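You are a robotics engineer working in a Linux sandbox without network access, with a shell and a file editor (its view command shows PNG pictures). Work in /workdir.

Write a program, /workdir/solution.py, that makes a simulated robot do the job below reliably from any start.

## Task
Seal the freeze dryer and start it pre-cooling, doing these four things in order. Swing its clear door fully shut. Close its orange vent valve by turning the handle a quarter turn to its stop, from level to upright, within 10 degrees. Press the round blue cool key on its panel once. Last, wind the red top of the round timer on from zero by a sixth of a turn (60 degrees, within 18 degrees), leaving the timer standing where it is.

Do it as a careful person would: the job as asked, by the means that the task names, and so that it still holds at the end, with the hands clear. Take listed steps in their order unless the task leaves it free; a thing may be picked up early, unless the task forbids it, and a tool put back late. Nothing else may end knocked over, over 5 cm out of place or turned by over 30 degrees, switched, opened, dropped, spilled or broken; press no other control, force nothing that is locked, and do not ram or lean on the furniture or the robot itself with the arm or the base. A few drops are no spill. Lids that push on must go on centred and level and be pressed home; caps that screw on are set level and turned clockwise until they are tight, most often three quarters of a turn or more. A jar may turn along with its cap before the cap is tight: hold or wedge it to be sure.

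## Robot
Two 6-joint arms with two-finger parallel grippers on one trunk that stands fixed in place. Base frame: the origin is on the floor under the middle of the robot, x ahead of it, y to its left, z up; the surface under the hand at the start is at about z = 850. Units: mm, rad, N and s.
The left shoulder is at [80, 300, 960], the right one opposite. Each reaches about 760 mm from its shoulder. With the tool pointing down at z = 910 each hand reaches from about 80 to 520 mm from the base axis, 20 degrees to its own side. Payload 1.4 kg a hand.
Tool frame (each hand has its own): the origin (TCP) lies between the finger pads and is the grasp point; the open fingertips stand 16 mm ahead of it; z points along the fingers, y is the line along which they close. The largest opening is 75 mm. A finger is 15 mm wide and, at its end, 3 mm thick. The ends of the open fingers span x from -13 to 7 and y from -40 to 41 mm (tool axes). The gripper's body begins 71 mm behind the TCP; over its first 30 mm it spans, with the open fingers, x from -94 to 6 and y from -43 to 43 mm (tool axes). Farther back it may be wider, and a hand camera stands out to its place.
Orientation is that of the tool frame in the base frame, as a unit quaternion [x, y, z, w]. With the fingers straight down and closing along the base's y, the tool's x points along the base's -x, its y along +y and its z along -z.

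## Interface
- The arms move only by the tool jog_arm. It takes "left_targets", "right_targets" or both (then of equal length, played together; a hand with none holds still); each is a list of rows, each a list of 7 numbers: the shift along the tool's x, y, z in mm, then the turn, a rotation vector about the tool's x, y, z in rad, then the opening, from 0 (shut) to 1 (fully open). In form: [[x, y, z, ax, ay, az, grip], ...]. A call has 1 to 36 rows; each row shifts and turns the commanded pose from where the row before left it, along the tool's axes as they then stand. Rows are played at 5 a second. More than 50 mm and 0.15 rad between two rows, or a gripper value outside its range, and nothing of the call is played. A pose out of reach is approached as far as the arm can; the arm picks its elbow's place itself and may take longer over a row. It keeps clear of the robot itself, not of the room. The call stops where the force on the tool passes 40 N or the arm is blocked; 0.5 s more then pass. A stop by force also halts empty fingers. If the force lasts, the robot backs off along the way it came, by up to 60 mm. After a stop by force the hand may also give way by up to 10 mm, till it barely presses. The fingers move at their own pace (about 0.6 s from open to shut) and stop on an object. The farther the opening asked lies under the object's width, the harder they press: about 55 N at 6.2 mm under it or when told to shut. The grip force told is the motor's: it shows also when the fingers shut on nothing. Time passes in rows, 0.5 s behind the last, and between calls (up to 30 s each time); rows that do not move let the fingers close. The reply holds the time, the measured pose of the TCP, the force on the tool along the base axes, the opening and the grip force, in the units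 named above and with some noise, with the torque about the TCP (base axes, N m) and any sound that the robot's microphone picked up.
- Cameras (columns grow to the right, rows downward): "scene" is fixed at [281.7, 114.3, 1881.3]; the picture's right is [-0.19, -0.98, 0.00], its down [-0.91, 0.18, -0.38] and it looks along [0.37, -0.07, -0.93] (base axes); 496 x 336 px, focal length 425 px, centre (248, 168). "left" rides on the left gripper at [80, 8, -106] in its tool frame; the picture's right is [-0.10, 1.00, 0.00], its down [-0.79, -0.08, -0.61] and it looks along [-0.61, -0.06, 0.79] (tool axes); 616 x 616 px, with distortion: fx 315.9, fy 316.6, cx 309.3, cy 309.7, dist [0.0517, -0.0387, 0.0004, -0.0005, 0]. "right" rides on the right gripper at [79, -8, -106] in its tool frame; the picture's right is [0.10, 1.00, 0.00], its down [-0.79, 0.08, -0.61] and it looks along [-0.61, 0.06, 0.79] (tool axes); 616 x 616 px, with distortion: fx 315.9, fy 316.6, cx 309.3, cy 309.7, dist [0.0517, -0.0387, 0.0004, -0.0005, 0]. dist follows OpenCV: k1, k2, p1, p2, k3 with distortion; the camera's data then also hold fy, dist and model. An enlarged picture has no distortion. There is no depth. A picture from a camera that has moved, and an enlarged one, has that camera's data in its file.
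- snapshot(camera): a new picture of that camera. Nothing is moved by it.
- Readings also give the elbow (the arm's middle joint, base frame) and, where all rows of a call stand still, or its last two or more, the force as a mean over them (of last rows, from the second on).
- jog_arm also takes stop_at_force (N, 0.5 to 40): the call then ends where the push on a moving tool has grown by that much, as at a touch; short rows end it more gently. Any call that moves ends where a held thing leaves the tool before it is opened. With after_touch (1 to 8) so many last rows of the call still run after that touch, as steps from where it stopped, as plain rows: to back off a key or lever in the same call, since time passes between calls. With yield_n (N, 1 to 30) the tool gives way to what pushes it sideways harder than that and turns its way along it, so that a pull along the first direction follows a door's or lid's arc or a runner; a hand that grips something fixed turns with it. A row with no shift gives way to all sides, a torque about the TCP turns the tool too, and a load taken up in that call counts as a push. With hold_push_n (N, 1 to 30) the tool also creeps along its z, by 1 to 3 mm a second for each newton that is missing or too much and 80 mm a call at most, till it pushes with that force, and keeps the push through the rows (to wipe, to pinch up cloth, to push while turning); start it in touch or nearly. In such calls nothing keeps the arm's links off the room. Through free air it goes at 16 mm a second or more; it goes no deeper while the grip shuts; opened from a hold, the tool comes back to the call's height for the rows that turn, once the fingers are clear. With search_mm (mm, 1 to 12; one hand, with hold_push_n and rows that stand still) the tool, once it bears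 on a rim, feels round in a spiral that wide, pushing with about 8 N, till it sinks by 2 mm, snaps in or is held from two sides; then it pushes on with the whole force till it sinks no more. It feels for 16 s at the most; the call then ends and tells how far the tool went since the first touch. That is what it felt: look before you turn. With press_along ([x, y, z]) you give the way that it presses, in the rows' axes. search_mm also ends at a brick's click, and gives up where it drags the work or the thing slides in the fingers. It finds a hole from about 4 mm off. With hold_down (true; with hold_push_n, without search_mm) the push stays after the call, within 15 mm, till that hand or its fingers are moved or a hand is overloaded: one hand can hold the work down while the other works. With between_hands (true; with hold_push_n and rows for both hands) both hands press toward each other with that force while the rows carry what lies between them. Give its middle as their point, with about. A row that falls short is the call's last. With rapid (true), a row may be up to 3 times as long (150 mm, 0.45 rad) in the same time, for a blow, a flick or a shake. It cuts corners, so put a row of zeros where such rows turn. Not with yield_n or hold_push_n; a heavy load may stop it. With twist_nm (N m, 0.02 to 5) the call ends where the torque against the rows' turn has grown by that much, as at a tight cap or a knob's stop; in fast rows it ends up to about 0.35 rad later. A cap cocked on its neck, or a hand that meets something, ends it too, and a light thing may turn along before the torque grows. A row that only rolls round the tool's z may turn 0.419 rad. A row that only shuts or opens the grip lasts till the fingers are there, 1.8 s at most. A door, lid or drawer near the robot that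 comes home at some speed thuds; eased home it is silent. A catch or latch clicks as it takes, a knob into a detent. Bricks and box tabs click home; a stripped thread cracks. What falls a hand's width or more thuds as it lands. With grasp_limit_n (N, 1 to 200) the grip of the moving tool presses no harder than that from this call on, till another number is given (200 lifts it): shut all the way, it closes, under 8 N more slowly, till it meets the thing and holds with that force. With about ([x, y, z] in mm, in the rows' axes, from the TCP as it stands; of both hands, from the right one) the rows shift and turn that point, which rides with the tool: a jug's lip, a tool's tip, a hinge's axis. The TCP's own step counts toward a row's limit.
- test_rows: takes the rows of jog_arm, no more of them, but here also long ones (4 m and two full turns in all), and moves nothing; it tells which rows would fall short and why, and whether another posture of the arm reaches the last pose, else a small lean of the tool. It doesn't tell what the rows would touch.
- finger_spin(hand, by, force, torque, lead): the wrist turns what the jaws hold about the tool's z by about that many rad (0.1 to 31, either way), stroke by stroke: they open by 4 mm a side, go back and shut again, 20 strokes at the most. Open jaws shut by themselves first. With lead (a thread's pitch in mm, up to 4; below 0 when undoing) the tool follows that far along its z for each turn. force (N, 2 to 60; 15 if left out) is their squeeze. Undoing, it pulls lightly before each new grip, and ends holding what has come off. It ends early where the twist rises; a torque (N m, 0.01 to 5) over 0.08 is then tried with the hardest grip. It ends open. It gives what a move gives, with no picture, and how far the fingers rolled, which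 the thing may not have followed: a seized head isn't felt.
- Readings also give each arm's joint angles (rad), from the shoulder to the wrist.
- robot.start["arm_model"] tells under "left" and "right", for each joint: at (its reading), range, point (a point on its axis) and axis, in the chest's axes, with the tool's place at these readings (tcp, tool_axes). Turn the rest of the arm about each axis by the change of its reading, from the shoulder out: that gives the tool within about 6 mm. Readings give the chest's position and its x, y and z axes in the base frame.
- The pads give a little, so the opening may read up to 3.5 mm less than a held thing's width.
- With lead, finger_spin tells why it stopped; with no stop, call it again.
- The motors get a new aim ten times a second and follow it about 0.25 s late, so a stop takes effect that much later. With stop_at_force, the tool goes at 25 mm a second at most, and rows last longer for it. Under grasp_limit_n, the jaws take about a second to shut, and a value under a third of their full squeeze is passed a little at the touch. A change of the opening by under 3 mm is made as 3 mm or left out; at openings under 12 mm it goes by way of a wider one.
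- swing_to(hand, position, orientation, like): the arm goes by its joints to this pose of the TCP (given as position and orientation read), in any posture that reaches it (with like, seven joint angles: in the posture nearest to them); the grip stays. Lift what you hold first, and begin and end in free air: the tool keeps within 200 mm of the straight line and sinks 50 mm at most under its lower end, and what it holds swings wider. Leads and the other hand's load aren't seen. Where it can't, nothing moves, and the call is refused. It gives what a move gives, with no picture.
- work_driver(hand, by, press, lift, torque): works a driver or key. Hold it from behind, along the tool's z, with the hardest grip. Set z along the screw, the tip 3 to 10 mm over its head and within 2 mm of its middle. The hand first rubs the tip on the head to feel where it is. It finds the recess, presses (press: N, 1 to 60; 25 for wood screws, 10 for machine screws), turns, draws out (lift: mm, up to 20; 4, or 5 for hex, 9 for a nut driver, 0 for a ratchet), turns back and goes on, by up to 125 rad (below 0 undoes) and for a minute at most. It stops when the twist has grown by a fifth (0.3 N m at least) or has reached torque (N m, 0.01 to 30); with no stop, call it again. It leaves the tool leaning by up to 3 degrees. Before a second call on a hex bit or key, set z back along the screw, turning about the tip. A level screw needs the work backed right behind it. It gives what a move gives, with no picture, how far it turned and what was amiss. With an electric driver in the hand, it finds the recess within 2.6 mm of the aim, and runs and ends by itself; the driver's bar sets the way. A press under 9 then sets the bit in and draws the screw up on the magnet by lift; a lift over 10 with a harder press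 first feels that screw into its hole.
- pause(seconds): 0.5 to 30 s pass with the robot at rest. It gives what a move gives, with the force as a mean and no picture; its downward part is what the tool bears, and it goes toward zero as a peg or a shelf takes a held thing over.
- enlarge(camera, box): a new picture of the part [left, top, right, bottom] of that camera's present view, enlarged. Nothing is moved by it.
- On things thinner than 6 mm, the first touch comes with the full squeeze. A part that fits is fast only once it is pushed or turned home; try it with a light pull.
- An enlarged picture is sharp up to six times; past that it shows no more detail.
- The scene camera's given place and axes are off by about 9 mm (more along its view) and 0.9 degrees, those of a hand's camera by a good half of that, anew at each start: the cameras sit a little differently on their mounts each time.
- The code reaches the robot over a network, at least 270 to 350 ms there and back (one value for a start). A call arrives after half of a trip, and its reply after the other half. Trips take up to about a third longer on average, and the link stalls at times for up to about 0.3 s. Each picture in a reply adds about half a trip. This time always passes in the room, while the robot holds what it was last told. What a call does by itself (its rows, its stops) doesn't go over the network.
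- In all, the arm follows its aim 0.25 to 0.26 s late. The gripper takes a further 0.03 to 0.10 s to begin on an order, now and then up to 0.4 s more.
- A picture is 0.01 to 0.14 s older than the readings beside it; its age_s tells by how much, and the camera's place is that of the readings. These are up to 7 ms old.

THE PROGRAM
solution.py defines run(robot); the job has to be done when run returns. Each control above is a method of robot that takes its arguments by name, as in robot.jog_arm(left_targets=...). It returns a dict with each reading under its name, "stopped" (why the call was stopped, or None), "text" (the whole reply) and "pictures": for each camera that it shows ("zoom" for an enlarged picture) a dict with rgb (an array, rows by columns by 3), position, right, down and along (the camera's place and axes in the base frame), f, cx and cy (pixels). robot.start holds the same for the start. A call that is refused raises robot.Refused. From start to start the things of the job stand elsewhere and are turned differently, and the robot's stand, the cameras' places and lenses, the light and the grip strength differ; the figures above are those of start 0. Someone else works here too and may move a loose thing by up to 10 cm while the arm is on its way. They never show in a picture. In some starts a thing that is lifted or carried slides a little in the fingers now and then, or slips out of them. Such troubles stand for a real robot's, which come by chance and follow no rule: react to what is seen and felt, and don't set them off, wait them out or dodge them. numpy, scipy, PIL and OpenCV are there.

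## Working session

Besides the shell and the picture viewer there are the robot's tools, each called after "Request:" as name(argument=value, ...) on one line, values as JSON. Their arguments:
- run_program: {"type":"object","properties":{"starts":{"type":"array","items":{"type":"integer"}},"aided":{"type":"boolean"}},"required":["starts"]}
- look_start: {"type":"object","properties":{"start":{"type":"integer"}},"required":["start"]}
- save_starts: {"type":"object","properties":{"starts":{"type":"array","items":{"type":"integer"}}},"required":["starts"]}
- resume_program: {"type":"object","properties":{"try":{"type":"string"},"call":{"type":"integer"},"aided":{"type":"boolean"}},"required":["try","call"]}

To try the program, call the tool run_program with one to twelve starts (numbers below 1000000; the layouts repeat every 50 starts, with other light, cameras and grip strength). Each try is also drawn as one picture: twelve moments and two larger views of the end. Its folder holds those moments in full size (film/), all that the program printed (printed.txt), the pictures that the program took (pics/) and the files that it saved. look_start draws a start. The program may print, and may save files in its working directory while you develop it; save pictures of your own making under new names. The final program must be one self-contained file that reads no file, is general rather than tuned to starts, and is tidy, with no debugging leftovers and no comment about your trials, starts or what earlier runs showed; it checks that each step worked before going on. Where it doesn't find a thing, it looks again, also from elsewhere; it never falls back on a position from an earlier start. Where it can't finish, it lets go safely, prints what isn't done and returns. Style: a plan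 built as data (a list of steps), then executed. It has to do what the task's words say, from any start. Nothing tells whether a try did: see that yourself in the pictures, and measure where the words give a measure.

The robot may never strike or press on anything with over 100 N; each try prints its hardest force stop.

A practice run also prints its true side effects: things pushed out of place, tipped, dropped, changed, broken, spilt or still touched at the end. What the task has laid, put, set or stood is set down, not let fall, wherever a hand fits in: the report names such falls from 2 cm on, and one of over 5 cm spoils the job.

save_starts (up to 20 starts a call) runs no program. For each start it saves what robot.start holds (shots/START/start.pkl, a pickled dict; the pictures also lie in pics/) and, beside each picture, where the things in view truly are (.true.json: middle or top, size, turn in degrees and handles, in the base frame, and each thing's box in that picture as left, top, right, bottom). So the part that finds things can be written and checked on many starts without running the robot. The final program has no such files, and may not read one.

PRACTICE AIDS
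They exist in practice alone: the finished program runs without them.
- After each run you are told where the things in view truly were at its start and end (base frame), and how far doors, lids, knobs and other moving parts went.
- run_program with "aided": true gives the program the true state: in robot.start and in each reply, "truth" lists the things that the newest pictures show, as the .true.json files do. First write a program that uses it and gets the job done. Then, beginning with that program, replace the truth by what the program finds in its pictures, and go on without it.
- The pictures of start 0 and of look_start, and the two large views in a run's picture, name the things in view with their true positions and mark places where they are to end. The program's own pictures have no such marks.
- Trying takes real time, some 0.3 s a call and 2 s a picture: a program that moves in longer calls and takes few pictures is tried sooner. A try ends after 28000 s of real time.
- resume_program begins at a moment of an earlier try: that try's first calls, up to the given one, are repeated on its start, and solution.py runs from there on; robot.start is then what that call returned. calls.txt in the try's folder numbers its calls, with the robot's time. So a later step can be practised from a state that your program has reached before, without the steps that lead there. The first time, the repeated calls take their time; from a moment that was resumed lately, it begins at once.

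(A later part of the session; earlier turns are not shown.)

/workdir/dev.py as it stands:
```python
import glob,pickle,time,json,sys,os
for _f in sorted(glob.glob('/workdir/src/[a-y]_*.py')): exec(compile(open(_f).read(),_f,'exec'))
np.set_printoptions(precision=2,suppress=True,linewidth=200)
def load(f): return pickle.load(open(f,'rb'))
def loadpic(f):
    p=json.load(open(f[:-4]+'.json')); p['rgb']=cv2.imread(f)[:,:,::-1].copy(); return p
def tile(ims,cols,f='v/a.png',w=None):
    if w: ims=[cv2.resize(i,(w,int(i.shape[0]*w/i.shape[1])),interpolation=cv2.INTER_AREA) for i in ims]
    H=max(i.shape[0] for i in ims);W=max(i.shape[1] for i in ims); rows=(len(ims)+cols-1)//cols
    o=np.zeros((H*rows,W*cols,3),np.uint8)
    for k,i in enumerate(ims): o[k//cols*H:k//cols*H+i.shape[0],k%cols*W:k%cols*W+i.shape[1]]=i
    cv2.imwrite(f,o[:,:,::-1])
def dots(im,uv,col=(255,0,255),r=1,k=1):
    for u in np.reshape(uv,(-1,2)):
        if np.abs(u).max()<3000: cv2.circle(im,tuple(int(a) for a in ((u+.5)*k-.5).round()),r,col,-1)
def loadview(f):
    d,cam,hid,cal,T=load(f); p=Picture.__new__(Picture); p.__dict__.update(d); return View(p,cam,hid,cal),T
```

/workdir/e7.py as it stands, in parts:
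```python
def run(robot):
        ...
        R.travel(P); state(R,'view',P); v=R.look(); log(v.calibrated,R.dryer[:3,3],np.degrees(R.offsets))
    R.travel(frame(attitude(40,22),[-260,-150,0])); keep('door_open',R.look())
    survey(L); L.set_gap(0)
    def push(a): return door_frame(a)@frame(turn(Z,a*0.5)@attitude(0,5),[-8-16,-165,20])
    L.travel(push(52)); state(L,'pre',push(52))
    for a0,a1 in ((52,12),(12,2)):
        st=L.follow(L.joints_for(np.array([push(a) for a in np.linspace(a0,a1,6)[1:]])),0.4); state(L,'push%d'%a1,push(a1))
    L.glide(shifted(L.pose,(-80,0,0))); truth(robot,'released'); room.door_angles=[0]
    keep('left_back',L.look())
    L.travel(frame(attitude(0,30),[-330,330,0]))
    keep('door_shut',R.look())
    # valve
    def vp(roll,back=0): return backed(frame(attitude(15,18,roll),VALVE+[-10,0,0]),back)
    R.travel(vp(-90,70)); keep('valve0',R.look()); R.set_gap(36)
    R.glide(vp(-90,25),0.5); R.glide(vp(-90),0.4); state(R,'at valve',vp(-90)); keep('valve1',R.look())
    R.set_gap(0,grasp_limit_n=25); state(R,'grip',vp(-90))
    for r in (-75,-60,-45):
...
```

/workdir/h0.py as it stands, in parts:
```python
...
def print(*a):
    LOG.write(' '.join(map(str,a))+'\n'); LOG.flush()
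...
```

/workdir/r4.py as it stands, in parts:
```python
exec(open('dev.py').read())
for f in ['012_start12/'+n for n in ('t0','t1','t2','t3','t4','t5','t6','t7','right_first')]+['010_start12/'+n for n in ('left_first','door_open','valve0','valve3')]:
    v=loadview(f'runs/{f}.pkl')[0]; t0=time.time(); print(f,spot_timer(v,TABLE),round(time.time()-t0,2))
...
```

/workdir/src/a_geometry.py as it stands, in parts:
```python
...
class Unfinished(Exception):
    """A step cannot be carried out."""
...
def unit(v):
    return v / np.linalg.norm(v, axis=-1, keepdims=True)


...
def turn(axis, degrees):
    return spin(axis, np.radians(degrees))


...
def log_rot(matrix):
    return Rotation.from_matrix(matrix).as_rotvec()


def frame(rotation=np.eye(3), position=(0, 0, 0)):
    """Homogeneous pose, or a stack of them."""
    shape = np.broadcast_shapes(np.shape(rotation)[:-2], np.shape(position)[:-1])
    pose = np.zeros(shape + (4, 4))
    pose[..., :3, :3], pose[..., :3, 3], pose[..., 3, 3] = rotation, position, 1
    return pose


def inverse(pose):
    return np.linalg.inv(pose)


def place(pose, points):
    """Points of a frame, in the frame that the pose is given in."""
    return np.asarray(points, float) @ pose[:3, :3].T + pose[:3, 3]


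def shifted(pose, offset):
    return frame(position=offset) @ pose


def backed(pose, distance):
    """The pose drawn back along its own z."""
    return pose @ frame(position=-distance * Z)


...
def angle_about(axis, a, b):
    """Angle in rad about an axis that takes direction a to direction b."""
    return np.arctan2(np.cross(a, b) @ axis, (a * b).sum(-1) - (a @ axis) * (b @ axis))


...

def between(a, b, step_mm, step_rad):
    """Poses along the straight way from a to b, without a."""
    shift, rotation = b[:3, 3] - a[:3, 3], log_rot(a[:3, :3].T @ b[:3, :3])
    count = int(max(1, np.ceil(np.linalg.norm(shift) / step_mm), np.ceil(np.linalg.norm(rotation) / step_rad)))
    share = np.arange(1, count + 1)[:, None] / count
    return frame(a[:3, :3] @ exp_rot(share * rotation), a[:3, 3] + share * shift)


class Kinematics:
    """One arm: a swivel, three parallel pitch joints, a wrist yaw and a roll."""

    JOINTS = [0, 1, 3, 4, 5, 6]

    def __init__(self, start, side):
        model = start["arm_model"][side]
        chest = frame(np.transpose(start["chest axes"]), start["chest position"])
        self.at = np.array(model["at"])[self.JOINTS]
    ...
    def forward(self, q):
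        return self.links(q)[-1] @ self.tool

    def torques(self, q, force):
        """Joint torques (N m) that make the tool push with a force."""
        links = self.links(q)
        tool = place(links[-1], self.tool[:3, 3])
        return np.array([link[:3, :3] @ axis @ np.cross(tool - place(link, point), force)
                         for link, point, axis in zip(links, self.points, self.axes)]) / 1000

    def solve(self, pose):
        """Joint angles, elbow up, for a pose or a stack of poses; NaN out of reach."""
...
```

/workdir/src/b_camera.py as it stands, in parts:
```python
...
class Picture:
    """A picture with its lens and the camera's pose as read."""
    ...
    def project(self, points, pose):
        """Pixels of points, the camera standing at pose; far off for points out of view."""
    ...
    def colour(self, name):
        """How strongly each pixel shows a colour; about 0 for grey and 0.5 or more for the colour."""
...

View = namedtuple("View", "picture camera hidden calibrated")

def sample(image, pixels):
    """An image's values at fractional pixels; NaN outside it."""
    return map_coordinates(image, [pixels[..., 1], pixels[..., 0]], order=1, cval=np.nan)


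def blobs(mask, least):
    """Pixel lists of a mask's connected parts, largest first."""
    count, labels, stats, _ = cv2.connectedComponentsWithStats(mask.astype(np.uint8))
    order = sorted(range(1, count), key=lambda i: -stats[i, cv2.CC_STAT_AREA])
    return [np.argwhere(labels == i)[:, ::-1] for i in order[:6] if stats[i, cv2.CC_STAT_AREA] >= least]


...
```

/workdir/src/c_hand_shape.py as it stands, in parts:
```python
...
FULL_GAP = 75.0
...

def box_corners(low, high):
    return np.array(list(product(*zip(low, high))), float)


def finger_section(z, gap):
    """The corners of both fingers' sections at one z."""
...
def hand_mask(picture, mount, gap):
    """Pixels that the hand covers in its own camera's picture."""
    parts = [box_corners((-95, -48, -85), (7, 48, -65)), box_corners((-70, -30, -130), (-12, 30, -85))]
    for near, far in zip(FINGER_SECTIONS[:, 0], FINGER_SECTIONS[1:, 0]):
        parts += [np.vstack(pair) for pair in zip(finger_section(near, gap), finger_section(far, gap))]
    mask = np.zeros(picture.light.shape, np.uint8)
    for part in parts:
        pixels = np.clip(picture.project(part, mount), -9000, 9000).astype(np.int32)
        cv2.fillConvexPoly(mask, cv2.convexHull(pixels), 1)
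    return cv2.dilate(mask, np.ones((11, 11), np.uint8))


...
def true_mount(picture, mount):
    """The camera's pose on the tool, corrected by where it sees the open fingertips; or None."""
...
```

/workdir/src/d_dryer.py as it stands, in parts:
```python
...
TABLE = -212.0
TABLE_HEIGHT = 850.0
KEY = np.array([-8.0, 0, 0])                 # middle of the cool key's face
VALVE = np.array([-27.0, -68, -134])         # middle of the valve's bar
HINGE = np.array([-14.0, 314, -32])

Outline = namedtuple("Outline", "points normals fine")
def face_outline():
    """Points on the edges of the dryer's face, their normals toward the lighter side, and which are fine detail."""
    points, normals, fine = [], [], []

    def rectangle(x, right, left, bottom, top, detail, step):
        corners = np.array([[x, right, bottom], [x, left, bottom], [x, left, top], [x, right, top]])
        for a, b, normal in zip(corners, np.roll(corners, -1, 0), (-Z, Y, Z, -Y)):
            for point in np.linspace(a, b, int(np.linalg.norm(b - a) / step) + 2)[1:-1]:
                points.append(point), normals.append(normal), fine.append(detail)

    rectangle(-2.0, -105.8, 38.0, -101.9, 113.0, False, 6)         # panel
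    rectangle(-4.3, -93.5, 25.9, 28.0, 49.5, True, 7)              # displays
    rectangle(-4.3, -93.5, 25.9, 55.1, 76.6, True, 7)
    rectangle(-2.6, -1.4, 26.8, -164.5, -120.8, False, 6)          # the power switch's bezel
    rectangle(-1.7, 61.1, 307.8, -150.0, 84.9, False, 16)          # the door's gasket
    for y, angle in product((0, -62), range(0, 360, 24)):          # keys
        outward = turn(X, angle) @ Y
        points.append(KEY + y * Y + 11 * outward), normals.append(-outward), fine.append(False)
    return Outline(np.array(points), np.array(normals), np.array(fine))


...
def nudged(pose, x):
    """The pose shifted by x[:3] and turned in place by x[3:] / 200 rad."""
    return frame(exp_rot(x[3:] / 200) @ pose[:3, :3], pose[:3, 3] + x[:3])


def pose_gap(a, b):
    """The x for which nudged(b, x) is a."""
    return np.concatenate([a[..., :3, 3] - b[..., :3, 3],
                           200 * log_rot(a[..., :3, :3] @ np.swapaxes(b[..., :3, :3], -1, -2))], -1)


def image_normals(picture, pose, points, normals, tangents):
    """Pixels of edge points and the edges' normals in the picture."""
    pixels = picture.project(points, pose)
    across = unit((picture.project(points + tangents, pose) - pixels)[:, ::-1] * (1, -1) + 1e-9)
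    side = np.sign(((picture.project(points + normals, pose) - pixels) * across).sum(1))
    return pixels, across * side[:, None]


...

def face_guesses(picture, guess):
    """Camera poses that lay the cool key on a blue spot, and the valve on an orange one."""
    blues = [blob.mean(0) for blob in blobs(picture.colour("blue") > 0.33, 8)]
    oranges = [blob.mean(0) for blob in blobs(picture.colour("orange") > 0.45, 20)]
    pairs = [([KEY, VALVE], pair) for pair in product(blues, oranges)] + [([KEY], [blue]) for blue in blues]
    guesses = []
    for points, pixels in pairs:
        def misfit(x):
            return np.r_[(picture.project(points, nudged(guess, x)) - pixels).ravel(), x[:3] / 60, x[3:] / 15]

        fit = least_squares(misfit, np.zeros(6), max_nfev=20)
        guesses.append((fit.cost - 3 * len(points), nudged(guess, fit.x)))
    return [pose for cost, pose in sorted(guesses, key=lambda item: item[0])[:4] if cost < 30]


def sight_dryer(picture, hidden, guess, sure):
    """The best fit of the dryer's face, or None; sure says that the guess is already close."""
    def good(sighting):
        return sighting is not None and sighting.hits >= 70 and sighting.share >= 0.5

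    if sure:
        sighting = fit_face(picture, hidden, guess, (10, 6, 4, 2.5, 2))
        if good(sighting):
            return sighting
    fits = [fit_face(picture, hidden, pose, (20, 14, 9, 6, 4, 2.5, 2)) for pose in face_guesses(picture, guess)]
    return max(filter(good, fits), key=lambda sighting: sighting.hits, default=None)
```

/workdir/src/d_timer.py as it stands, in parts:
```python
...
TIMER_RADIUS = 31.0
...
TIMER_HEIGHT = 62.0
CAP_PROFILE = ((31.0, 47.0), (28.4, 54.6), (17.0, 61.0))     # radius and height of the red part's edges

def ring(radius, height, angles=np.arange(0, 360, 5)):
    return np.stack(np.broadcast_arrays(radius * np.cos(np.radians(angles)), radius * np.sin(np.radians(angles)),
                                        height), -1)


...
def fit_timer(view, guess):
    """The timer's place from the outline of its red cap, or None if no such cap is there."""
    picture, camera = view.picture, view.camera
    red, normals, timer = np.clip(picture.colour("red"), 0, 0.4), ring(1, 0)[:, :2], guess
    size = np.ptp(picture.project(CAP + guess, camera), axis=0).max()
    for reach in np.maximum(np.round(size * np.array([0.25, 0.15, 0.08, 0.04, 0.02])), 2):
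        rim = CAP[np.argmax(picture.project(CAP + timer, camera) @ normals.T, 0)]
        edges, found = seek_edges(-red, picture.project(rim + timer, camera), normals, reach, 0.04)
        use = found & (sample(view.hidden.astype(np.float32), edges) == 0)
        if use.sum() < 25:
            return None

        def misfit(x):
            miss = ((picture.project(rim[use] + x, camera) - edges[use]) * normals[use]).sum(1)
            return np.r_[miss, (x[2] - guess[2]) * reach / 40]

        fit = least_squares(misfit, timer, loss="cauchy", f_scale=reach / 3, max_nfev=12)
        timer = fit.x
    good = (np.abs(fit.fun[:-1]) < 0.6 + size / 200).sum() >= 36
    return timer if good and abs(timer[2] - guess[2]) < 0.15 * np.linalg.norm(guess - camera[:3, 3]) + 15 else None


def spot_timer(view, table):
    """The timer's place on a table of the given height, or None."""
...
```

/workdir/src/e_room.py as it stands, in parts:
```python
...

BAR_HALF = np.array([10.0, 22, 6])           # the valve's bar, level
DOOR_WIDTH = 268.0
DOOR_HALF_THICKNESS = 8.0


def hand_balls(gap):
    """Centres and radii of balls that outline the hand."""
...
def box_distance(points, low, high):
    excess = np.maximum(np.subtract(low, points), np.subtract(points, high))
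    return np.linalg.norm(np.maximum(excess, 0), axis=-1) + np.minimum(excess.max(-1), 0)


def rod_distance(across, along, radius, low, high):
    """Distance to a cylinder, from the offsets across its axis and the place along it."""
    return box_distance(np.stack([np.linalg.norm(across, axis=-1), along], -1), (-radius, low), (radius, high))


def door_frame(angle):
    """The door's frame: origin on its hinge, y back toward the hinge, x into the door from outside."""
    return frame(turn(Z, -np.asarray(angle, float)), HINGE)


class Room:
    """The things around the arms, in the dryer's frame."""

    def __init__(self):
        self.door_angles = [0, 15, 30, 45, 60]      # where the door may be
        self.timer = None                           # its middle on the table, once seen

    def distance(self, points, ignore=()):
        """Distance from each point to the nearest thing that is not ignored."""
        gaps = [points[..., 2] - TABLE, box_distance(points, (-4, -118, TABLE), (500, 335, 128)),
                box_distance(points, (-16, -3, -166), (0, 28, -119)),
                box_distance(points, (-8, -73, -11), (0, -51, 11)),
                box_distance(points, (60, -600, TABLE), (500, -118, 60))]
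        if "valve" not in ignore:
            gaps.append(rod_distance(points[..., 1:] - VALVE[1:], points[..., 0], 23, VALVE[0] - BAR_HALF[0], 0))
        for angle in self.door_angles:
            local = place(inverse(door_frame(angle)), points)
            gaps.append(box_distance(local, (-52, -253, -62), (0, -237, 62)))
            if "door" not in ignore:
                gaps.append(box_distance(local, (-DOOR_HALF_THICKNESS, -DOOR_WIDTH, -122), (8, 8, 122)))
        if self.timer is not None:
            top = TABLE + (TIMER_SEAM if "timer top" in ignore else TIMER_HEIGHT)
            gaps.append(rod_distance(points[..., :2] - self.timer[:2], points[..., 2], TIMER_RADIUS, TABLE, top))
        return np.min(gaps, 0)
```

```bash
cd /workdir/runs/015_start12 && cat log.txt | tail -n +5 | grep -v '^left\|^chest\|elbow\|moment\|gap:\|gripper_f\|orient' | sed "s/('freeze dryer door', 40.0), ('vent valve', 90.0), //" | cut -c1-320
```

```text
at r [-260.   -10.4 -155.4] [-0.2  0.1  1.2  1.5 -0.4  0.4] F [-5.2 -3.1 -1.1] M [0.02, 0.05, 0.03] gap 75.1 0.0  34.0
   d [  6.  14. -15.  -2.  12.   7.] tau [-12.  92. 180. 149.  -1.  14.]
 TRUTH [('cool key', -0.0), ('dial', 0.0)] [542.0, -46.0, 867.0] 58.0
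grip r [-259.1   -9.4 -155.5] [ 0.7  1.1  1.1  0.  -1.5 -0.6] F [-7.3 -2.7  0.4] M [0.02, -0.06, 0.01] gap 61.2 30.8  38.5
   d [  1.  12. -11.   0.  -0.   2.] tau [ 61.  12. 160. 166. -24.  19.]
 TRUTH [('cool key', -0.0), ('dial', 0.0)] [542.0, -46.0, 867.0] 58.0
press3 r [-258.7  -10.1 -155.9] [ 0.4 -0.7 -0.4 -0.1  0.4 -0.3] F [2.6 1.3 4.6] M [-0.06, 0.11, 0.01] gap 61.2 30.2  42.7
   d [ 2. 17. 16. 10.  9.  0.] tau [  -4. -246. -209.  -92.  -10.   -5.]
press6 r [-259.   -10.4 -157. ] [ 0.1 -1.  -1.5 -0.5  0.3 -0.6] F [0.  0.9 5.8] M [-0.03, 0.13, -0.02] gap 61.2 31.1  46.4
   d [ 1. 39. 21. 28. 15. -0.] tau [  42. -296. -191.  -44.  -31.    9.]
press9 r [-259.2  -10.2 -157.8] [-0.1 -0.8 -2.3 -1.3  0.9 -0.7] F [ 0.3 -0.2  9.3] M [-0.05, 0.16, 0.01] gap 61.2 30.4  50.1
   d [-0. 54. 40. 35. 20. -1.] tau [ -16. -476. -300.  -65.  -23.    3.]
press12 r [-259.2  -10.5 -158.4] [-0.1 -1.1 -2.9 -0.6  0.8 -1. ] F [-0.6 -0.5 11.5] M [-0.02, 0.22, 0.01] gap 61.2 30.5  53.7
   d [ 1. 77. 44. 55. 31. -2.] tau [  -8. -583. -347.  -58.  -37.   10.]
 TRUTH [('cool key', -0.0), ('dial', 0.4)] [542.0, -46.0, 867.0] 58.0
turn r [-258.6  -10.2 -158.4] [ 0.5 -0.8 -2.9 -0.1  1.1  1.9] F [ 1.2 -1.  12.8] M [-0.03, 0.16, 0.07] gap 61.2 31.0  61.0
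   d [ 4. 71. 57. 56. 22. 10.] tau [ -73. -666. -445. -122.    2.   -8.]
 TRUTH [('cool key', -0.0), ('dial', 19.4)] [542.0, -45.0, 867.0] 58.0
turn r [-258.2  -10.7 -158.6] [ 0.9 -1.3 -3.1  1.   0.7  2.2] F [-4.7 -3.6  9.6] M [0.15, 0.1, 0.08] gap 61.2 30.7  65.8
   d [ 7. 77. 45. 69.  5. 12.] tau [ -45. -475. -190.   37.    4.   -4.]
 TRUTH [('cool key', -0.0), ('dial', 39.4)] [542.0, -45.0, 867.0] 58.0
turn r [-257.9  -11.6 -158.7] [ 1.2 -2.2 -3.2  1.5  1.8  1.8] F [-4.7 -3.5 10.1] M [0.12, 0.08, 0.08] gap 61.2 30.4  70.5
   d [  9.  77.  44.  61. -12.  11.] tau [ -40. -502. -203.   45.   25.  -14.]
 TRUTH [('cool key', -0.0), ('dial', 59.4)] [543.0, -45.0, 867.0] 57.0
eased r [-256.6  -11.8 -155. ] [ 2.5 -2.4  0.5  0.6 -0.3 -1. ] F [6.3 3.5 2. ] M [0.04, 0.1, 0.01] gap 61.2 30.3  75.9
   d [ 7. -2.  4.  1.  3.  1.] tau [   9. -136. -230. -174.  -10.   16.]
 TRUTH [('cool key', -0.0), ('dial', 59.6)] [543.0, -45.0, 867.0] 57.0
open r [-256.4  -12.3 -155.2]  F [-1.1  0.8 -0.3] M [0.0, 0.01, 0.01] gap 75.1 0.0  78.1
 TRUTH [('cool key', -0.0), ('dial', 59.3)] [543.0, -45.0, 867.0] 57.0
 TRUTH [('cool key', -0.0), ('dial', 58.6)] [543.0, -45.0, 867.0] 57.0
time: 91.4
right_position: [698.6, -176.2, 1077.7]
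right_ft_force: [-7.8, -1.6, -3.3]
right_joint angles: [0.14, 0.604, 0.0, 1.302, -0.201, 1.354, -0.052]
right joints allow a turn about the tool's z of: [2.094, -1.92]
time: 97.3
right_position: [724.8, -399.3, 1175.9]
right_ft_force: [-4.2, 1.1, -0.5]
right_joint angles: [-0.086, 0.927, 0.0, 0.323, 0.464, 1.838, 0.037]
right hand out of reach, approached as far as the arm can: row 6 (row 6: the arm is stretched; short by 8.0 mm and 0.0 rad)
right joints allow a turn about the tool's z of: [0.175, -2.094]
time: 98.8
right_position: [710.7, -395.3, 1162.4]
right_ft_force: [14.5, -2.0, 6.0]
right_joint angles: [-0.08, 0.74, 0.0, 0.696, 0.312, 1.838, 0.037]
right joints allow a turn about the tool's z of: [1.92, -2.094]
```

```bash
cd /workdir && cat > r5.py <<'EOF'
exec(open('dev.py').read())
def seg(a,b,n=14): return np.linspace(a,b,n)
pts=[]
for x in (-6,6):
    pts+=[seg((x,-268,-120),(x,-268,120)),seg((x,-268,120),(x,0,120)),seg((x,-268,-120),(x,0,-120))]
H=seg((-44,-245,-55),(-44,-245,55))
ims=[]
for f,a in (('right_first',40),('left_first',40),('door_shut',0)):
    v=loadview(f'runs/010_start12/{f}.pkl')[0]; k=2
    P=v.picture.project(place(door_frame(a),np.vstack(pts)),v.camera); m=((P.min(0)+P.max(0))/2).astype(int); o=np.clip(m-[160,175],0,[296,266])
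    im=cv2.resize(np.clip(v.picture.rgb[o[1]:o[1]+350,o[0]:o[0]+320]*1.4,0,255).astype(np.uint8),None,fx=k,fy=k,interpolation=cv2.INTER_CUBIC)
    dots(im,P-o,(0,255,0),1,k); dots(im,v.picture.project(place(door_frame(a),H),v.camera)-o,(255,0,255),1,k); ims.append(im)
tile(ims,3)
EOF
python3 r5.py
```

```text
(no output)
```

View /workdir/v/a.png

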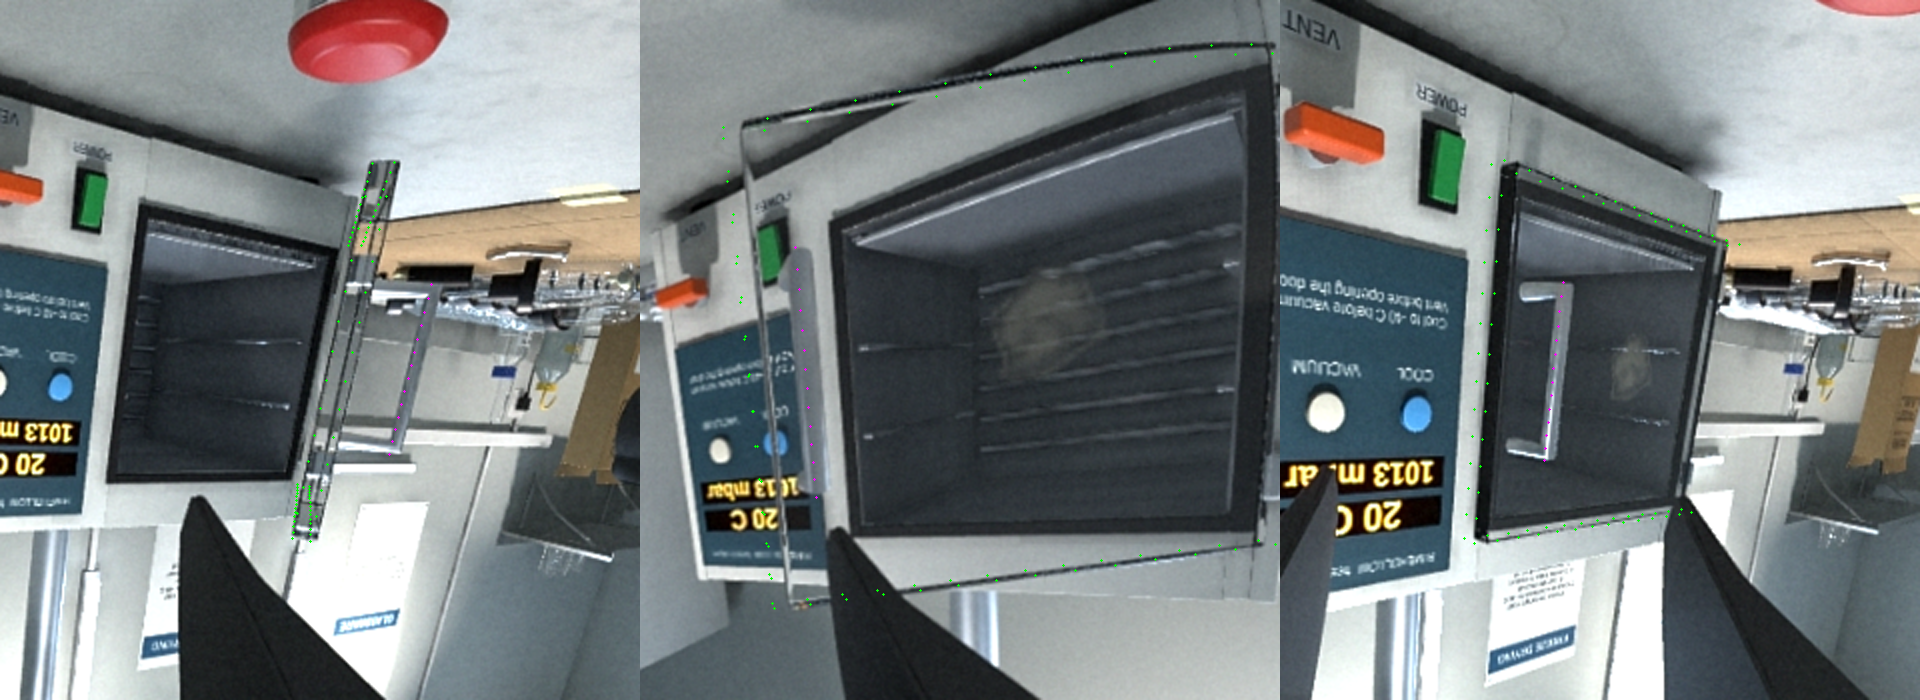

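```bash
cd /workdir && python3 - <<'EOF'
s=open('src/d_dryer.py').read()
old=s[s.index('def face_guesses'):s.index('def sight_dryer')]
new='''def face_guesses(picture, guess):
    """Camera poses, turned about as the guess is, that lay the cool key on a blue spot and the valve on an orange one."""
    oranges = [blob.mean(0) for blob in blobs(picture.colour("orange") > 0.4, 20)]
    guesses = []
    for blue in blobs(picture.colour("blue") > 0.33, 20):
        rays = picture.rays(blue, guess)
        distance = KEY_RADIUS / (2 * np.sqrt(np.linalg.eigvalsh(np.cov(rays.T))[-1]))
        seed = frame(guess[:3, :3], KEY - distance * unit(rays.mean(0)))
        guesses.append((12 + abs(seed[2, 3] - guess[2, 3]) / 30, seed))
        for orange in oranges:
            def misfit(x):
                miss = picture.project([KEY, VALVE], nudged(seed, x)) - [blue.mean(0), orange]
                return np.r_[miss.ravel(), x[:3] / (0.25 * distance), x[3:] / 15]

            fit = least_squares(misfit, np.zeros(6), max_nfev=20)
            guesses.append((fit.cost, nudged(seed, fit.x)))
    return [pose for _, pose in sorted(guesses, key=lambda item: item[0])[:4]]


'''
s=s.replace(old,new)
s=s.replace('''VALVE = np.array([-27.0, -68, -134])         # middle of the valve's bar
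HINGE = np.array([-14.0, 314, -32])
''','''KEY_RADIUS = 11.0
VALVE = np.array([-27.0, -68, -134])         # middle of the valve's bar
BAR_HALF = np.array([10.0, 22, 6])           # the bar's half sizes, level
HINGE = np.array([-14.0, 314, -32])
DOOR_WIDTH = 260.0
DOOR_HALF = np.array([7.0, 120])             # half of its thickness and of its height
HANDLE = np.array([-42.0, -245, 0])          # middle of its upright grip, in the door's frame
''').replace("KEY + y * Y + 11 * outward","KEY + y * Y + KEY_RADIUS * outward")
s+='''

def door_frame(angle):
    """The door's frame: origin on its hinge, y back toward the hinge, x into the door from outside."""
    return frame(turn(Z, -np.asarray(angle, float)), HINGE)


def door_scores(view, angles):
    """For each angle, how well the edges of the door's pane and handle lie on edges in the picture."""
    picture, (thick, high) = view.picture, DOOR_HALF
    lines = [((x, -DOOR_WIDTH, -high), (x, -DOOR_WIDTH, high), 0) for x in (-thick, thick)]
    lines += [((-thick, -DOOR_WIDTH, z), (-thick, -DOOR_WIDTH / 2, z), 0) for z in (-high, high)]
    lines += [(HANDLE - 50 * Z, HANDLE + 50 * Z, radius) for radius in (-5, 5)]
    scores = []
    for angle in angles:
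        score = 0.0
        for a, b, radius in lines:
            points = place(door_frame(angle), np.linspace(a, b, 30))
            tangent = unit(points[1] - points[0])
            outward = unit(np.cross(points - view.camera[:3, 3], tangent))
            pixels, normals = image_normals(picture, view.camera, points + radius * outward, outward, tangent)
            across = sample(picture.light, pixels + normals * np.arange(-3.5, 3.6, 0.5)[:, None, None])
            rise = np.nan_to_num(across[3:] - across[:-3]) * (sample(view.hidden, pixels) == 0)
            score += np.abs(np.clip(rise, -0.15, 0.15).mean(1)).max()
        scores.append(score)
    return np.array(scores)


def door_angle(views):
    """How far the door stands open."""
    angles = np.arange(0, 91)
    return float(angles[np.argmax(sum(door_scores(view, angles) for view in views))])


def valve_angle(view):
    """How far the valve's bar is turned from level, clockwise, from its orange outline; or None."""
    picture, directions = view.picture, ring(1, 0, np.arange(0, 360, 10))[:, :2]
    middle = picture.project(VALVE, view.camera)
    size = np.linalg.norm(picture.project(VALVE + BAR_HALF[1] * Z, view.camera) - middle)
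    spots = [blob for blob in blobs(picture.colour("orange") > 0.3, size ** 2 / 2)
             if np.linalg.norm(blob.mean(0) - middle) < size / 2]
    if not spots or sample(view.hidden, spots[0].astype(float)).any():
        return None
    angles = np.arange(-30.0, 121)
    corners = VALVE + box_corners(1.5 - BAR_HALF, BAR_HALF - 1.5) @ np.swapaxes(turn(X, angles), 1, 2)
    miss = (picture.project(corners, view.camera) @ directions.T).max(1) - (spots[0] @ directions.T).max(0)
    free = np.c_[directions, np.ones(len(directions))]      # the outline may be shifted or swollen
    spread = (miss - miss @ free @ np.linalg.pinv(free)).std(1)
    return float(angles[np.argmin(spread)]) if spread.min() < 0.06 * size else None


def display_width(view):
    """The share of the temperature display's width that its text spans; None if part of it is hidden."""
    across, up = np.meshgrid(np.linspace(-91, 23, 115), np.linspace(59, 73, 15))
    pixels = view.picture.project(np.stack([np.full_like(up, -4.3), across, up], -1), view.camera)
    if not (sample(view.hidden, pixels) == 0).all():
        return None
    glow = sample(view.picture.smooth[..., 0] - view.picture.smooth[..., 2], pixels)
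    lit = np.flatnonzero((glow > 0.5 * np.percentile(glow, 97)).sum(0) >= 3)
    return np.ptp(lit) / len(across[0]) if len(lit) else None
'''
open('src/d_dryer.py','w').write(s)

s=open('src/d_timer.py').read()
r=s[s.index('def ring('):s.index('CAP = ')]
s=s.replace('\n\n'+r,'')
s=s.replace("sample(view.hidden.astype(np.float32), edges)","sample(view.hidden, edges)")
s+='''

def unrolled(view, timer, image, heights):
    """An image of the timer's side: a row for each height, a column for each degree, NaN where it does not show."""
    outward = ring(1, 0, np.arange(360))
    points = timer + TIMER_RADIUS * outward + np.asarray(heights)[:, None, None] * Z
    sight = view.camera[:3, 3] - points
    pixels = view.picture.project(points, view.camera)
    shown = ((unit(sight * (1, 1, 0)) * outward).sum(-1) > 0.42) & (sample(view.hidden, pixels) == 0)
    return np.where(shown, sample(image, pixels), np.nan)


def scale_marks(view, timer):
    """The ticks and numbers round the timer's top, freed of shading."""
    light = view.picture.light
    return unrolled(view, timer, light - cv2.medianBlur(light, 5) / 2 - cv2.blur(light, (9, 9)) / 2, np.arange(37, 45.6, 0.7))


def top_turn(before, after, expected):
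    """How far the top has turned clockwise between two of its scales, near what is expected; or None."""
    matches = []
    for angle in round(expected) + np.arange(-25, 26):
        a, b = before, np.roll(after, angle, 1)
        both = np.isfinite(a + b)
        matches.append((np.corrcoef(a[both], b[both])[0, 1] if both.sum() > 400 else 0, float(angle)))
    match, angle = max(matches)
    return angle if match > 0.4 else None


def index_mark(view, timer):
    """The bearing of the red mark on the timer's foot, or None if it does not show."""
    red = np.nan_to_num(np.median(unrolled(view, timer, view.picture.colour("red"), np.arange(26, 32.0)), 0))
    return float(np.argmax(red)) if red.max() > 0.15 else None
'''
open('src/d_timer.py','w').write(s)

s=open('src/a_geometry.py').read()
s=s.replace('''def between(''',r+'''def box_corners(low, high):
    return np.array(list(product(*zip(low, high))), float)


def between(''')
s=s.replace('''def ring(radius, height, angles=np.arange(0, 360, 5)):
    return np.stack(np.broadcast_arrays(radius * np.cos(np.radians(angles)), radius * np.sin(np.radians(angles)),
                                        height), -1)''','''def ring(radius, height, angles=range(0, 360, 5)):
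    """Points on a level circle about the z axis."""
    return turn(Z, angles) @ (radius, 0, height)''')
s=s.replace('''    return pose @ frame(position=-distance * Z)''','''    return pose @ frame(position=-np.asarray(distance, float)[..., None] * Z)''')
open('src/a_geometry.py','w').write(s)

s=open('src/c_hand_shape.py').read()
s=s.replace('''def box_corners(low, high):
    return np.array(list(product(*zip(low, high))), float)


''','')
s=s.replace("return cv2.dilate(mask, np.ones((11, 11), np.uint8))","return cv2.dilate(mask, np.ones((11, 11), np.uint8)).astype(np.float32)")
open('src/c_hand_shape.py','w').write(s)
s=open('src/d_dryer.py').read().replace("hidden.astype(np.float32)","hidden"); open('src/d_dryer.py','w').write(s)

s=open('src/e_room.py').read()
s=s.replace('''BAR_HALF = np.array([10.0, 22, 6])           # the valve's bar, level
DOOR_WIDTH = 268.0
DOOR_HALF_THICKNESS = 8.0

''','')
s=s[:s.index('def door_frame')]+'''class Room:
    """The things around the arms, in the dryer's frame."""

    def __init__(self):
        self.door_angles = []       # where the door may be
        self.timer = None           # its place, once seen

    def distance(self, points, ignore=()):
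        """Distance from each point to the nearest thing that is not ignored."""
        gaps = [points[..., 2] - TABLE,
                box_distance(points, (-2, -118, TABLE), (500, 335, 128)),       # cabinet
                box_distance(points, (-16, -3, -166), (0, 28, -119)),           # power switch
                box_distance(points, (-8, -73, -11), (0, -51, 11)),             # vacuum key
                box_distance(points, (60, -600, TABLE), (500, -118, 60))]       # things beside the cabinet
        if "valve" not in ignore:
            gaps.append(rod_distance(points[..., 1:] - VALVE[1:], points[..., 0], 23, VALVE[0] - BAR_HALF[0], 0))
        for angle in self.door_angles:
            local = place(inverse(door_frame(angle)), points)
            gaps.append(box_distance(local, HANDLE - (8, 8, 62), HANDLE + (42, 8, 62)))
            if "door" not in ignore:
                gaps.append(box_distance(local, (-8, -DOOR_WIDTH - 2, -122), (8, 8, 122)))
        if self.timer is not None and "timer" not in ignore:
            gaps.append(timer_distance(points, self.timer))
        return np.min(gaps, 0)
'''
s=s.replace('''class Room:''','''def timer_distance(points, timer):
    """Distance to the timer: a cylinder with its upper edge bevelled."""
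    across, height = np.linalg.norm(points[..., :2] - timer[:2], axis=-1), points[..., 2] - TABLE
    bevel = 0.5 * (across - CAP_PROFILE[-1][0]) + 0.87 * (height - TIMER_HEIGHT)
    return np.maximum(box_distance(np.stack([across, height], -1), (-TIMER_RADIUS, 0), (TIMER_RADIUS, TIMER_HEIGHT)), bevel)


class Room:''')
open('src/e_room.py','w').write(s)
EOF
cat > src/f_arm.py <<'EOF'


# ---------------------------------------------------------------- an arm

LAGS = np.array([[4, 17, 6.5, 9, 6, 6.5],                       # rad by which friction holds a joint off its aim
                 [-4, -11, -7, -6.5, -5, -6]]) / 1000           # when it moves backward, and forward
LAG_TRAVEL = np.array([12, 3, 6, 12, 12, 15]) / 1000            # rad of travel over which that lag builds up
STIFFNESS = np.array([80, 80, 80, 20, 10, 10.0])                # N m / rad
ROW_RAD = np.array([0.05, 0.045, 0.06, 0.08, 0.08, 0.11])       # a joint's greatest step in a row
ROW_MM = 26.0
MOST_ROWS = 36
LEAST_BEND = 0.42       # rad: a straighter elbow swings and sticks


class Arm:
    """One arm, moved by true poses of its tool in the dryer's frame."""

    def __init__(self, robot, side, room):
        self.robot, self.side, self.room = robot, side, room
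        self.kinematics = Kinematics(robot.start, side)
        self.reply = robot.start
        self.aim = self.read_pose()
        self.grip = min(1.0, self.gap / FULL_GAP)
        self.lags = LAGS.copy()
        picture = Picture(robot.start["pictures"][side])
        self.read_mount = inverse(self.kinematics.tool) @ picture.read
        self.found_mount = true_mount(picture, self.read_mount)
        self.offsets = np.zeros(6)
        self.dryer = frame(position=(TABLE_HEIGHT - TABLE) * Z)     # over the base until the dryer is seen
        self.sightings = []

    # readings

    @property
    def gap(self):
        return self.reply[self.side + "_finger_gap"]

    @property
    def force(self):
        """The force on the tool, along the dryer's axes."""
        return np.array(self.reply[self.side + "_ft_force"]) @ self.dryer[:3, :3]

    @property
    def heard_click(self):
        return any("heard" in line and "click" in line for line in self.reply["text"].splitlines())

    def read_pose(self):
        rotation = Rotation.from_quat(self.reply[self.side + "_orientation"]).as_matrix()
        return frame(rotation, self.reply[self.side + "_position"])

    def motor_joints(self, read_pose):
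        q = self.kinematics.solve(read_pose)
        return q if np.isfinite(q).all() else np.array(self.reply[self.side + "_joint angles"])[Kinematics.JOINTS]

    @property
    def joints(self):
        return self.motor_joints(self.read_pose())

    @property
    def pose(self):
        return self.pose_at(self.joints)

    def miss(self, pose):
        return np.linalg.norm(self.pose[:3, 3] - pose[:3, 3])

    # calibration

    @property
    def mount(self):
        return self.read_mount if self.found_mount is None else self.found_mount

    @property
    def shoulder(self):
        return place(inverse(self.dryer), self.kinematics.points[0])

    def heading(self, point):
        """The direction from the shoulder to a point."""
        return np.degrees(angle_about(Z, X, point - self.shoulder))

    def pose_at(self, q):
        return inverse(self.dryer) @ self.kinematics.forward(q + self.offsets)

    def joints_for(self, pose):
        """Motor angles for a true pose or a stack of them; NaN where the arm cannot stand well."""
        q = self.kinematics.solve(self.dryer @ pose) - self.offsets
        low, high = self.kinematics.low + 0.04, self.kinematics.high - 0.04
        usable = ((q > low) & (q < high)).all(-1) & (q[..., 2] > LEAST_BEND)
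        return np.where(usable[..., None], q, np.nan)

    def snapshot(self):
        """A view taken at rest, placed by the calibration as it stands."""
        self.reply = self.robot.pause(seconds=1.0)
        picture = Picture(self.robot.snapshot(camera=self.side)["pictures"][self.side])
        if self.found_mount is None and self.gap > FULL_GAP - 1:
            self.found_mount = true_mount(picture, self.read_mount)
        camera = self.pose_at(self.motor_joints(picture.read @ inverse(self.read_mount))) @ self.mount
        return View(picture, camera, hand_mask(picture, self.mount, self.gap))

    def look(self):
        """A view placed by the dryer's face, on which the arm is calibrated too; None if the face does not show."""
        picture, camera, hidden = self.snapshot()
        sighting = sight_dryer(picture, hidden, camera, bool(self.sightings))
        if sighting is None:
            return None
        self.sightings.append((self.motor_joints(picture.read @ inverse(self.read_mount)), sighting))
        self.calibrate()
        return View(picture, sighting.camera, hidden)

    def calibrate(self):
        """Fit the joints' offsets and the dryer's place to all sightings, trusting the newest most."""
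        joints = np.array([q for q, _ in self.sightings])
        cameras = np.array([sighting.camera for _, sighting in self.sightings])
        weights = np.array([sighting.weight for _, sighting in self.sightings])
        weights[:-1] *= 0.6

        def dryer(x):
            return frame(turn(Z, x[9]), x[6:9])

        def misfit(x):
            expected = inverse(dryer(x)) @ self.kinematics.forward(joints + np.radians(x[:6])) @ self.mount
            start = self.kinematics.forward(self.kinematics.at + np.radians(x[:6])) - self.kinematics.tool
            return np.r_[np.einsum("nij,nj->ni", weights, pose_gap(expected, cameras)).ravel(),
                         x[:6] / 5, start[:3, 3] / 6, (x[8] + TABLE - TABLE_HEIGHT) / 3]

        seen = self.kinematics.forward(joints[-1] + self.offsets) @ self.mount @ inverse(cameras[-1])
        begin = np.r_[np.degrees(self.offsets), seen[:3, 3], np.degrees(np.arctan2(seen[1, 0], seen[0, 0]))]
        x = least_squares(misfit, least_squares(misfit, begin).x, loss="soft_l1", f_scale=2).x
        self.offsets, self.dryer = np.radians(x[:6]), dryer(x)

    # clearance

    def clearance(self, q, gap, ignore=()):
        """Least distance from hand and forearm to the room, for each set of motor angles; -inf for NaN."""
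        usable = np.isfinite(q).all(-1)
        result = np.full(usable.shape, -np.inf)
        links = [inverse(self.dryer) @ link for link in self.kinematics.links(q[usable] + self.offsets)]
        elbow, pitch, yaw = self.kinematics.points[2:5]
        parts = [(links[5] @ self.kinematics.tool, hand_balls(gap)),
                 (links[3], np.array([[*(yaw + 20 * unit(yaw - self.kinematics.wrist)), 44], [*pitch, 40]])),
                 (links[2], np.c_[np.linspace(elbow, pitch, 6), np.full(6, 50)])]
        least = [(self.room.distance(np.einsum("nij,kj->nki", pose[:, :3, :3], balls[:, :3]) + pose[:, None, :3, 3],
                                     ignore) - balls[:, 3]).min(-1) for pose, balls in parts]
        result[usable] = np.min(least, 0)
        return result

    # motion

    def play(self, poses, **options):
        """Send motor poses as the rows of one call."""
        poses = np.concatenate([[self.aim], poses])
        rows = [[*map(float, step[:3, 3]), *map(float, log_rot(step[:3, :3])), float(self.grip)]
                for step in inverse(poses[:-1]) @ poses[1:]]
        self.reply = self.robot.jog_arm(**{self.side + "_targets": rows}, **options)
        fell_short = self.reply["stopped"] or "out of reach" in self.reply["text"]
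        self.aim = self.read_pose() if fell_short else poses[-1]
        if self.reply["stopped"]:
            raise Unfinished(f"the {self.side} arm was stopped: {self.reply['stopped']}")

    def follow(self, path, pace=1.0, touching=False):
        """Go through motor angles with soft starts and ends, aiming ahead of the friction; True if a click was heard."""
        if not np.isfinite(path).all():
            raise Unfinished(f"a pose is out of the {self.side} arm's reach")
        here, clicked = self.joints, False
        path = np.vstack([here, path])
        lag = np.clip(here - self.motor_joints(self.aim), -0.04, 0.04)
        places = self.kinematics.forward(path)[:, :3, 3]
        rows = np.maximum((np.abs(np.diff(path, axis=0)) / ROW_RAD).max(1),
                          np.linalg.norm(np.diff(places, axis=0), axis=1) / ROW_MM) / pace
        clock = np.r_[0, np.cumsum(rows + 1e-6)]
        cuts = np.linspace(0, clock[-1], int(np.ceil(clock[-1] / (MOST_ROWS - 9))) + 1)
        for begin, end in zip(cuts, cuts[1:]):
            aims = []
            for time in begin + (end - begin) * eased(end - begin):
                q = np.array([np.interp(time, clock, column) for column in path.T])
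                way = (q > here).astype(int), np.arange(6)
                lag = self.lags[way] + (lag - self.lags[way]) * np.exp(-np.abs(q - here) / LAG_TRAVEL)
                aims.append(q - lag)
                here = q
            self.play(self.kinematics.forward(np.array(aims)))
            clicked |= self.heard_click
        if not touching:
            built_up = np.abs(lag - self.lags[way]) < 0.001
            self.lags[way] += 0.5 * built_up * np.clip(self.joints - here, -0.006, 0.006)
        return clicked

    def glide(self, pose, pace=1.0, touching=False):
        """Go straight to a pose."""
        way = self.joints_for(between(self.pose, pose, 8, 0.06))
        return self.follow(np.vstack([way[:-1][np.isfinite(way[:-1]).all(1)], way[-1]]), pace, touching)

    def settle(self, pose, tolerance):
        """Go slowly to a nearby pose and creep on until within the tolerance; returns the distance left."""
        self.glide(pose, 0.4)
        for _ in range(4):
            if not tolerance < self.miss(pose) < 8:
                break
            self.glide(pose, 0.4, touching=True)
        return self.miss(pose)

    def bear(self, q, forces):
        """Go through motor angles, one set a row, while the soft joints press on what is held with these forces."""
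        if not np.isfinite(q).all():
            raise Unfinished(f"a pose is out of the {self.side} arm's reach")
        aims = [at + self.kinematics.torques(at, self.dryer[:3, :3] @ force) / STIFFNESS for at, force in zip(q, forces)]
        self.play(self.kinematics.forward(np.array(aims)))

    def set_gap(self, gap, squeeze=200):
        self.grip = float(np.clip(gap / FULL_GAP, 0, 1))
        self.play([self.aim], grasp_limit_n=squeeze)

    def back_off(self, distance):
        """Draw the tool back along its axis, or as nearly so as the arm reaches."""
        for drift in (0, 0.3, 0.6, 1):
            goal = shifted(backed(self.pose, distance), drift * distance * ring(-1, 0, self.heading(self.pose[:3, 3])))
            if np.isfinite(self.joints_for(goal)).all():
                break
        self.glide(goal, 0.5)

    def travel(self, pose, margin=20.0):
        """Go to a pose through free air, by a higher way if the direct one passes too near something."""
        start, goal = self.joints, self.joints_for(pose)
        if not np.isfinite(goal).all():
            raise Unfinished(f"a pose is out of the {self.side} arm's reach")

        def detours(q):
            poses = [shifted(self.pose_at(q), (-back, 0, up))
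                     for back, up in ((20, 50), (70, 30), (0, 100), (70, 100), (150, 80), (60, 170))]
            return [[]] + [[via] for via in self.joints_for(np.array(poses)) if np.isfinite(via).all()]

        ends = self.clearance(np.array([start, goal]), self.gap)
        best = None
        for first, last in sorted(product(detours(start), detours(goal)), key=lambda pair: sum(map(len, pair))):
            stops = [start, *first, *last, goal]
            way = np.vstack([np.linspace(a, b, int(np.abs(b - a).max() / 0.03) + 2) for a, b in zip(stops, stops[1:])])
            places = self.pose_at(way)[:, :3, 3]
            wanted = np.minimum(margin, np.min([end + 0.2 * np.linalg.norm(places - at, axis=1) - 2
                                                for end, at in zip(ends, places[[0, -1]])], 0))
            spare = (self.clearance(way, self.gap) - wanted).min()
            if best is None or spare > best[0]:
                best = spare, way
            if spare >= 0:
                break
        if best[0] < -margin / 2:
            raise Unfinished(f"there is no free way for the {self.side} arm")
        self.follow(best[1][1:])
EOF
python3 - <<'EOF'
s=open('/workdir/src/a_geometry.py').read()
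s=s.replace('''class Kinematics:''','''def eased(rows):
    """Shares of a way after each row, for a way of so many rows at full speed that starts and ends softly."""
    ramp = int(np.clip(2 + rows / 2, 2, 8))
    ticks = np.arange(int(np.ceil(rows)) + ramp) + 0.5
    speed = np.sin(np.pi / 2 * np.minimum(np.minimum(ticks, ticks[::-1]) / ramp, 1)) ** 2
    return np.cumsum(speed) / speed.sum()


class Kinematics:''')
s=s.replace('''    return np.arctan2(np.cross(a, b) @ axis, (a * b).sum(-1) - (a @ axis) * (b @ axis))''','''    return np.arctan2(np.cross(a, b) @ axis, (a * b).sum(-1) - (a @ axis) * (b @ axis))''')
open('/workdir/src/a_geometry.py','w').write(s)
s=open('/workdir/src/b_camera.py').read().replace('"picture camera hidden calibrated"','"picture camera hidden"'); open('/workdir/src/b_camera.py','w').write(s)
s=open('/workdir/dev.py').read().replace("return View(p,cam,hid,cal),T","return View(p,cam,hid.astype(np.float32)),T"); open('/workdir/dev.py','w').write(s)
EOF
cat > r6.py <<'EOF'
exec(open('dev.py').read())
V=lambda f:loadview('runs/'+f+'.pkl')[0]
for fs in (('right_first',),('left_first',),('door_open',),('door_shut',),('left_back',),('right_first','left_first')):
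    sc=sum(door_scores(V('010_start12/'+f),np.arange(91)) for f in fs); a=np.argmax(sc); print(fs,a,sc[a],sc[np.abs(np.arange(91)-a)>6].max())
for f in ('right_first','door_open','valve0','valve1','valve2','valve3','valve4','key0'): print(f,load(f'runs/010_start12/{f}.pkl')[3],valve_angle(V('010_start12/'+f)),display_width(V('010_start12/'+f)))
for f in ('key0','key2','key3'): print(f,display_width(V('012_start12/'+f)))
S={}
for f in ('t0','t1','t2','t3','t6','t7'):
    v=V('012_start12/'+f); t=spot_timer(v,TABLE); S[f]=scale_marks(v,t); print(f,index_mark(v,t))
print(top_turn(S['t2'],S['t6'],60),top_turn(S['t1'],S['t6'],50),top_turn(S['t1'],S['t2'],10),top_turn(S['t1'],S['t7'],50))
tile([cv2.resize(np.repeat(np.clip(np.nan_to_num(S[f],nan=-1)*400+128,0,255).astype(np.uint8)[::-1,:,None],3,2),None,fx=4,fy=4) for f in S],1)
EOF
python3 r6.py
```

```text
('right_first',) 41 0.65501577 0.5697057
('left_first',) 40 0.5796204 0.5517075
('door_open',) 32 0.42666954 0.40456465
('door_shut',) 1 0.87508225 0.38186622
('left_back',) 8 0.43678012 0.4353832
('right_first', 'left_first') 41 1.2234927 1.1214132
right_first True 1.0 0.4434782608695652
door_open True 0.0 None
valve0 True 1.0 None
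valve1 False None None
valve2 True 42.0 None
valve3 True 41.0 None
valve4 True 83.0 None
key0 True None None
key0 None
key2 None
key3 None
t0 None
t1 None
t2 None
t3 None
t6 None
t7 281.0
62.0 62.0 0.0 62.0
```

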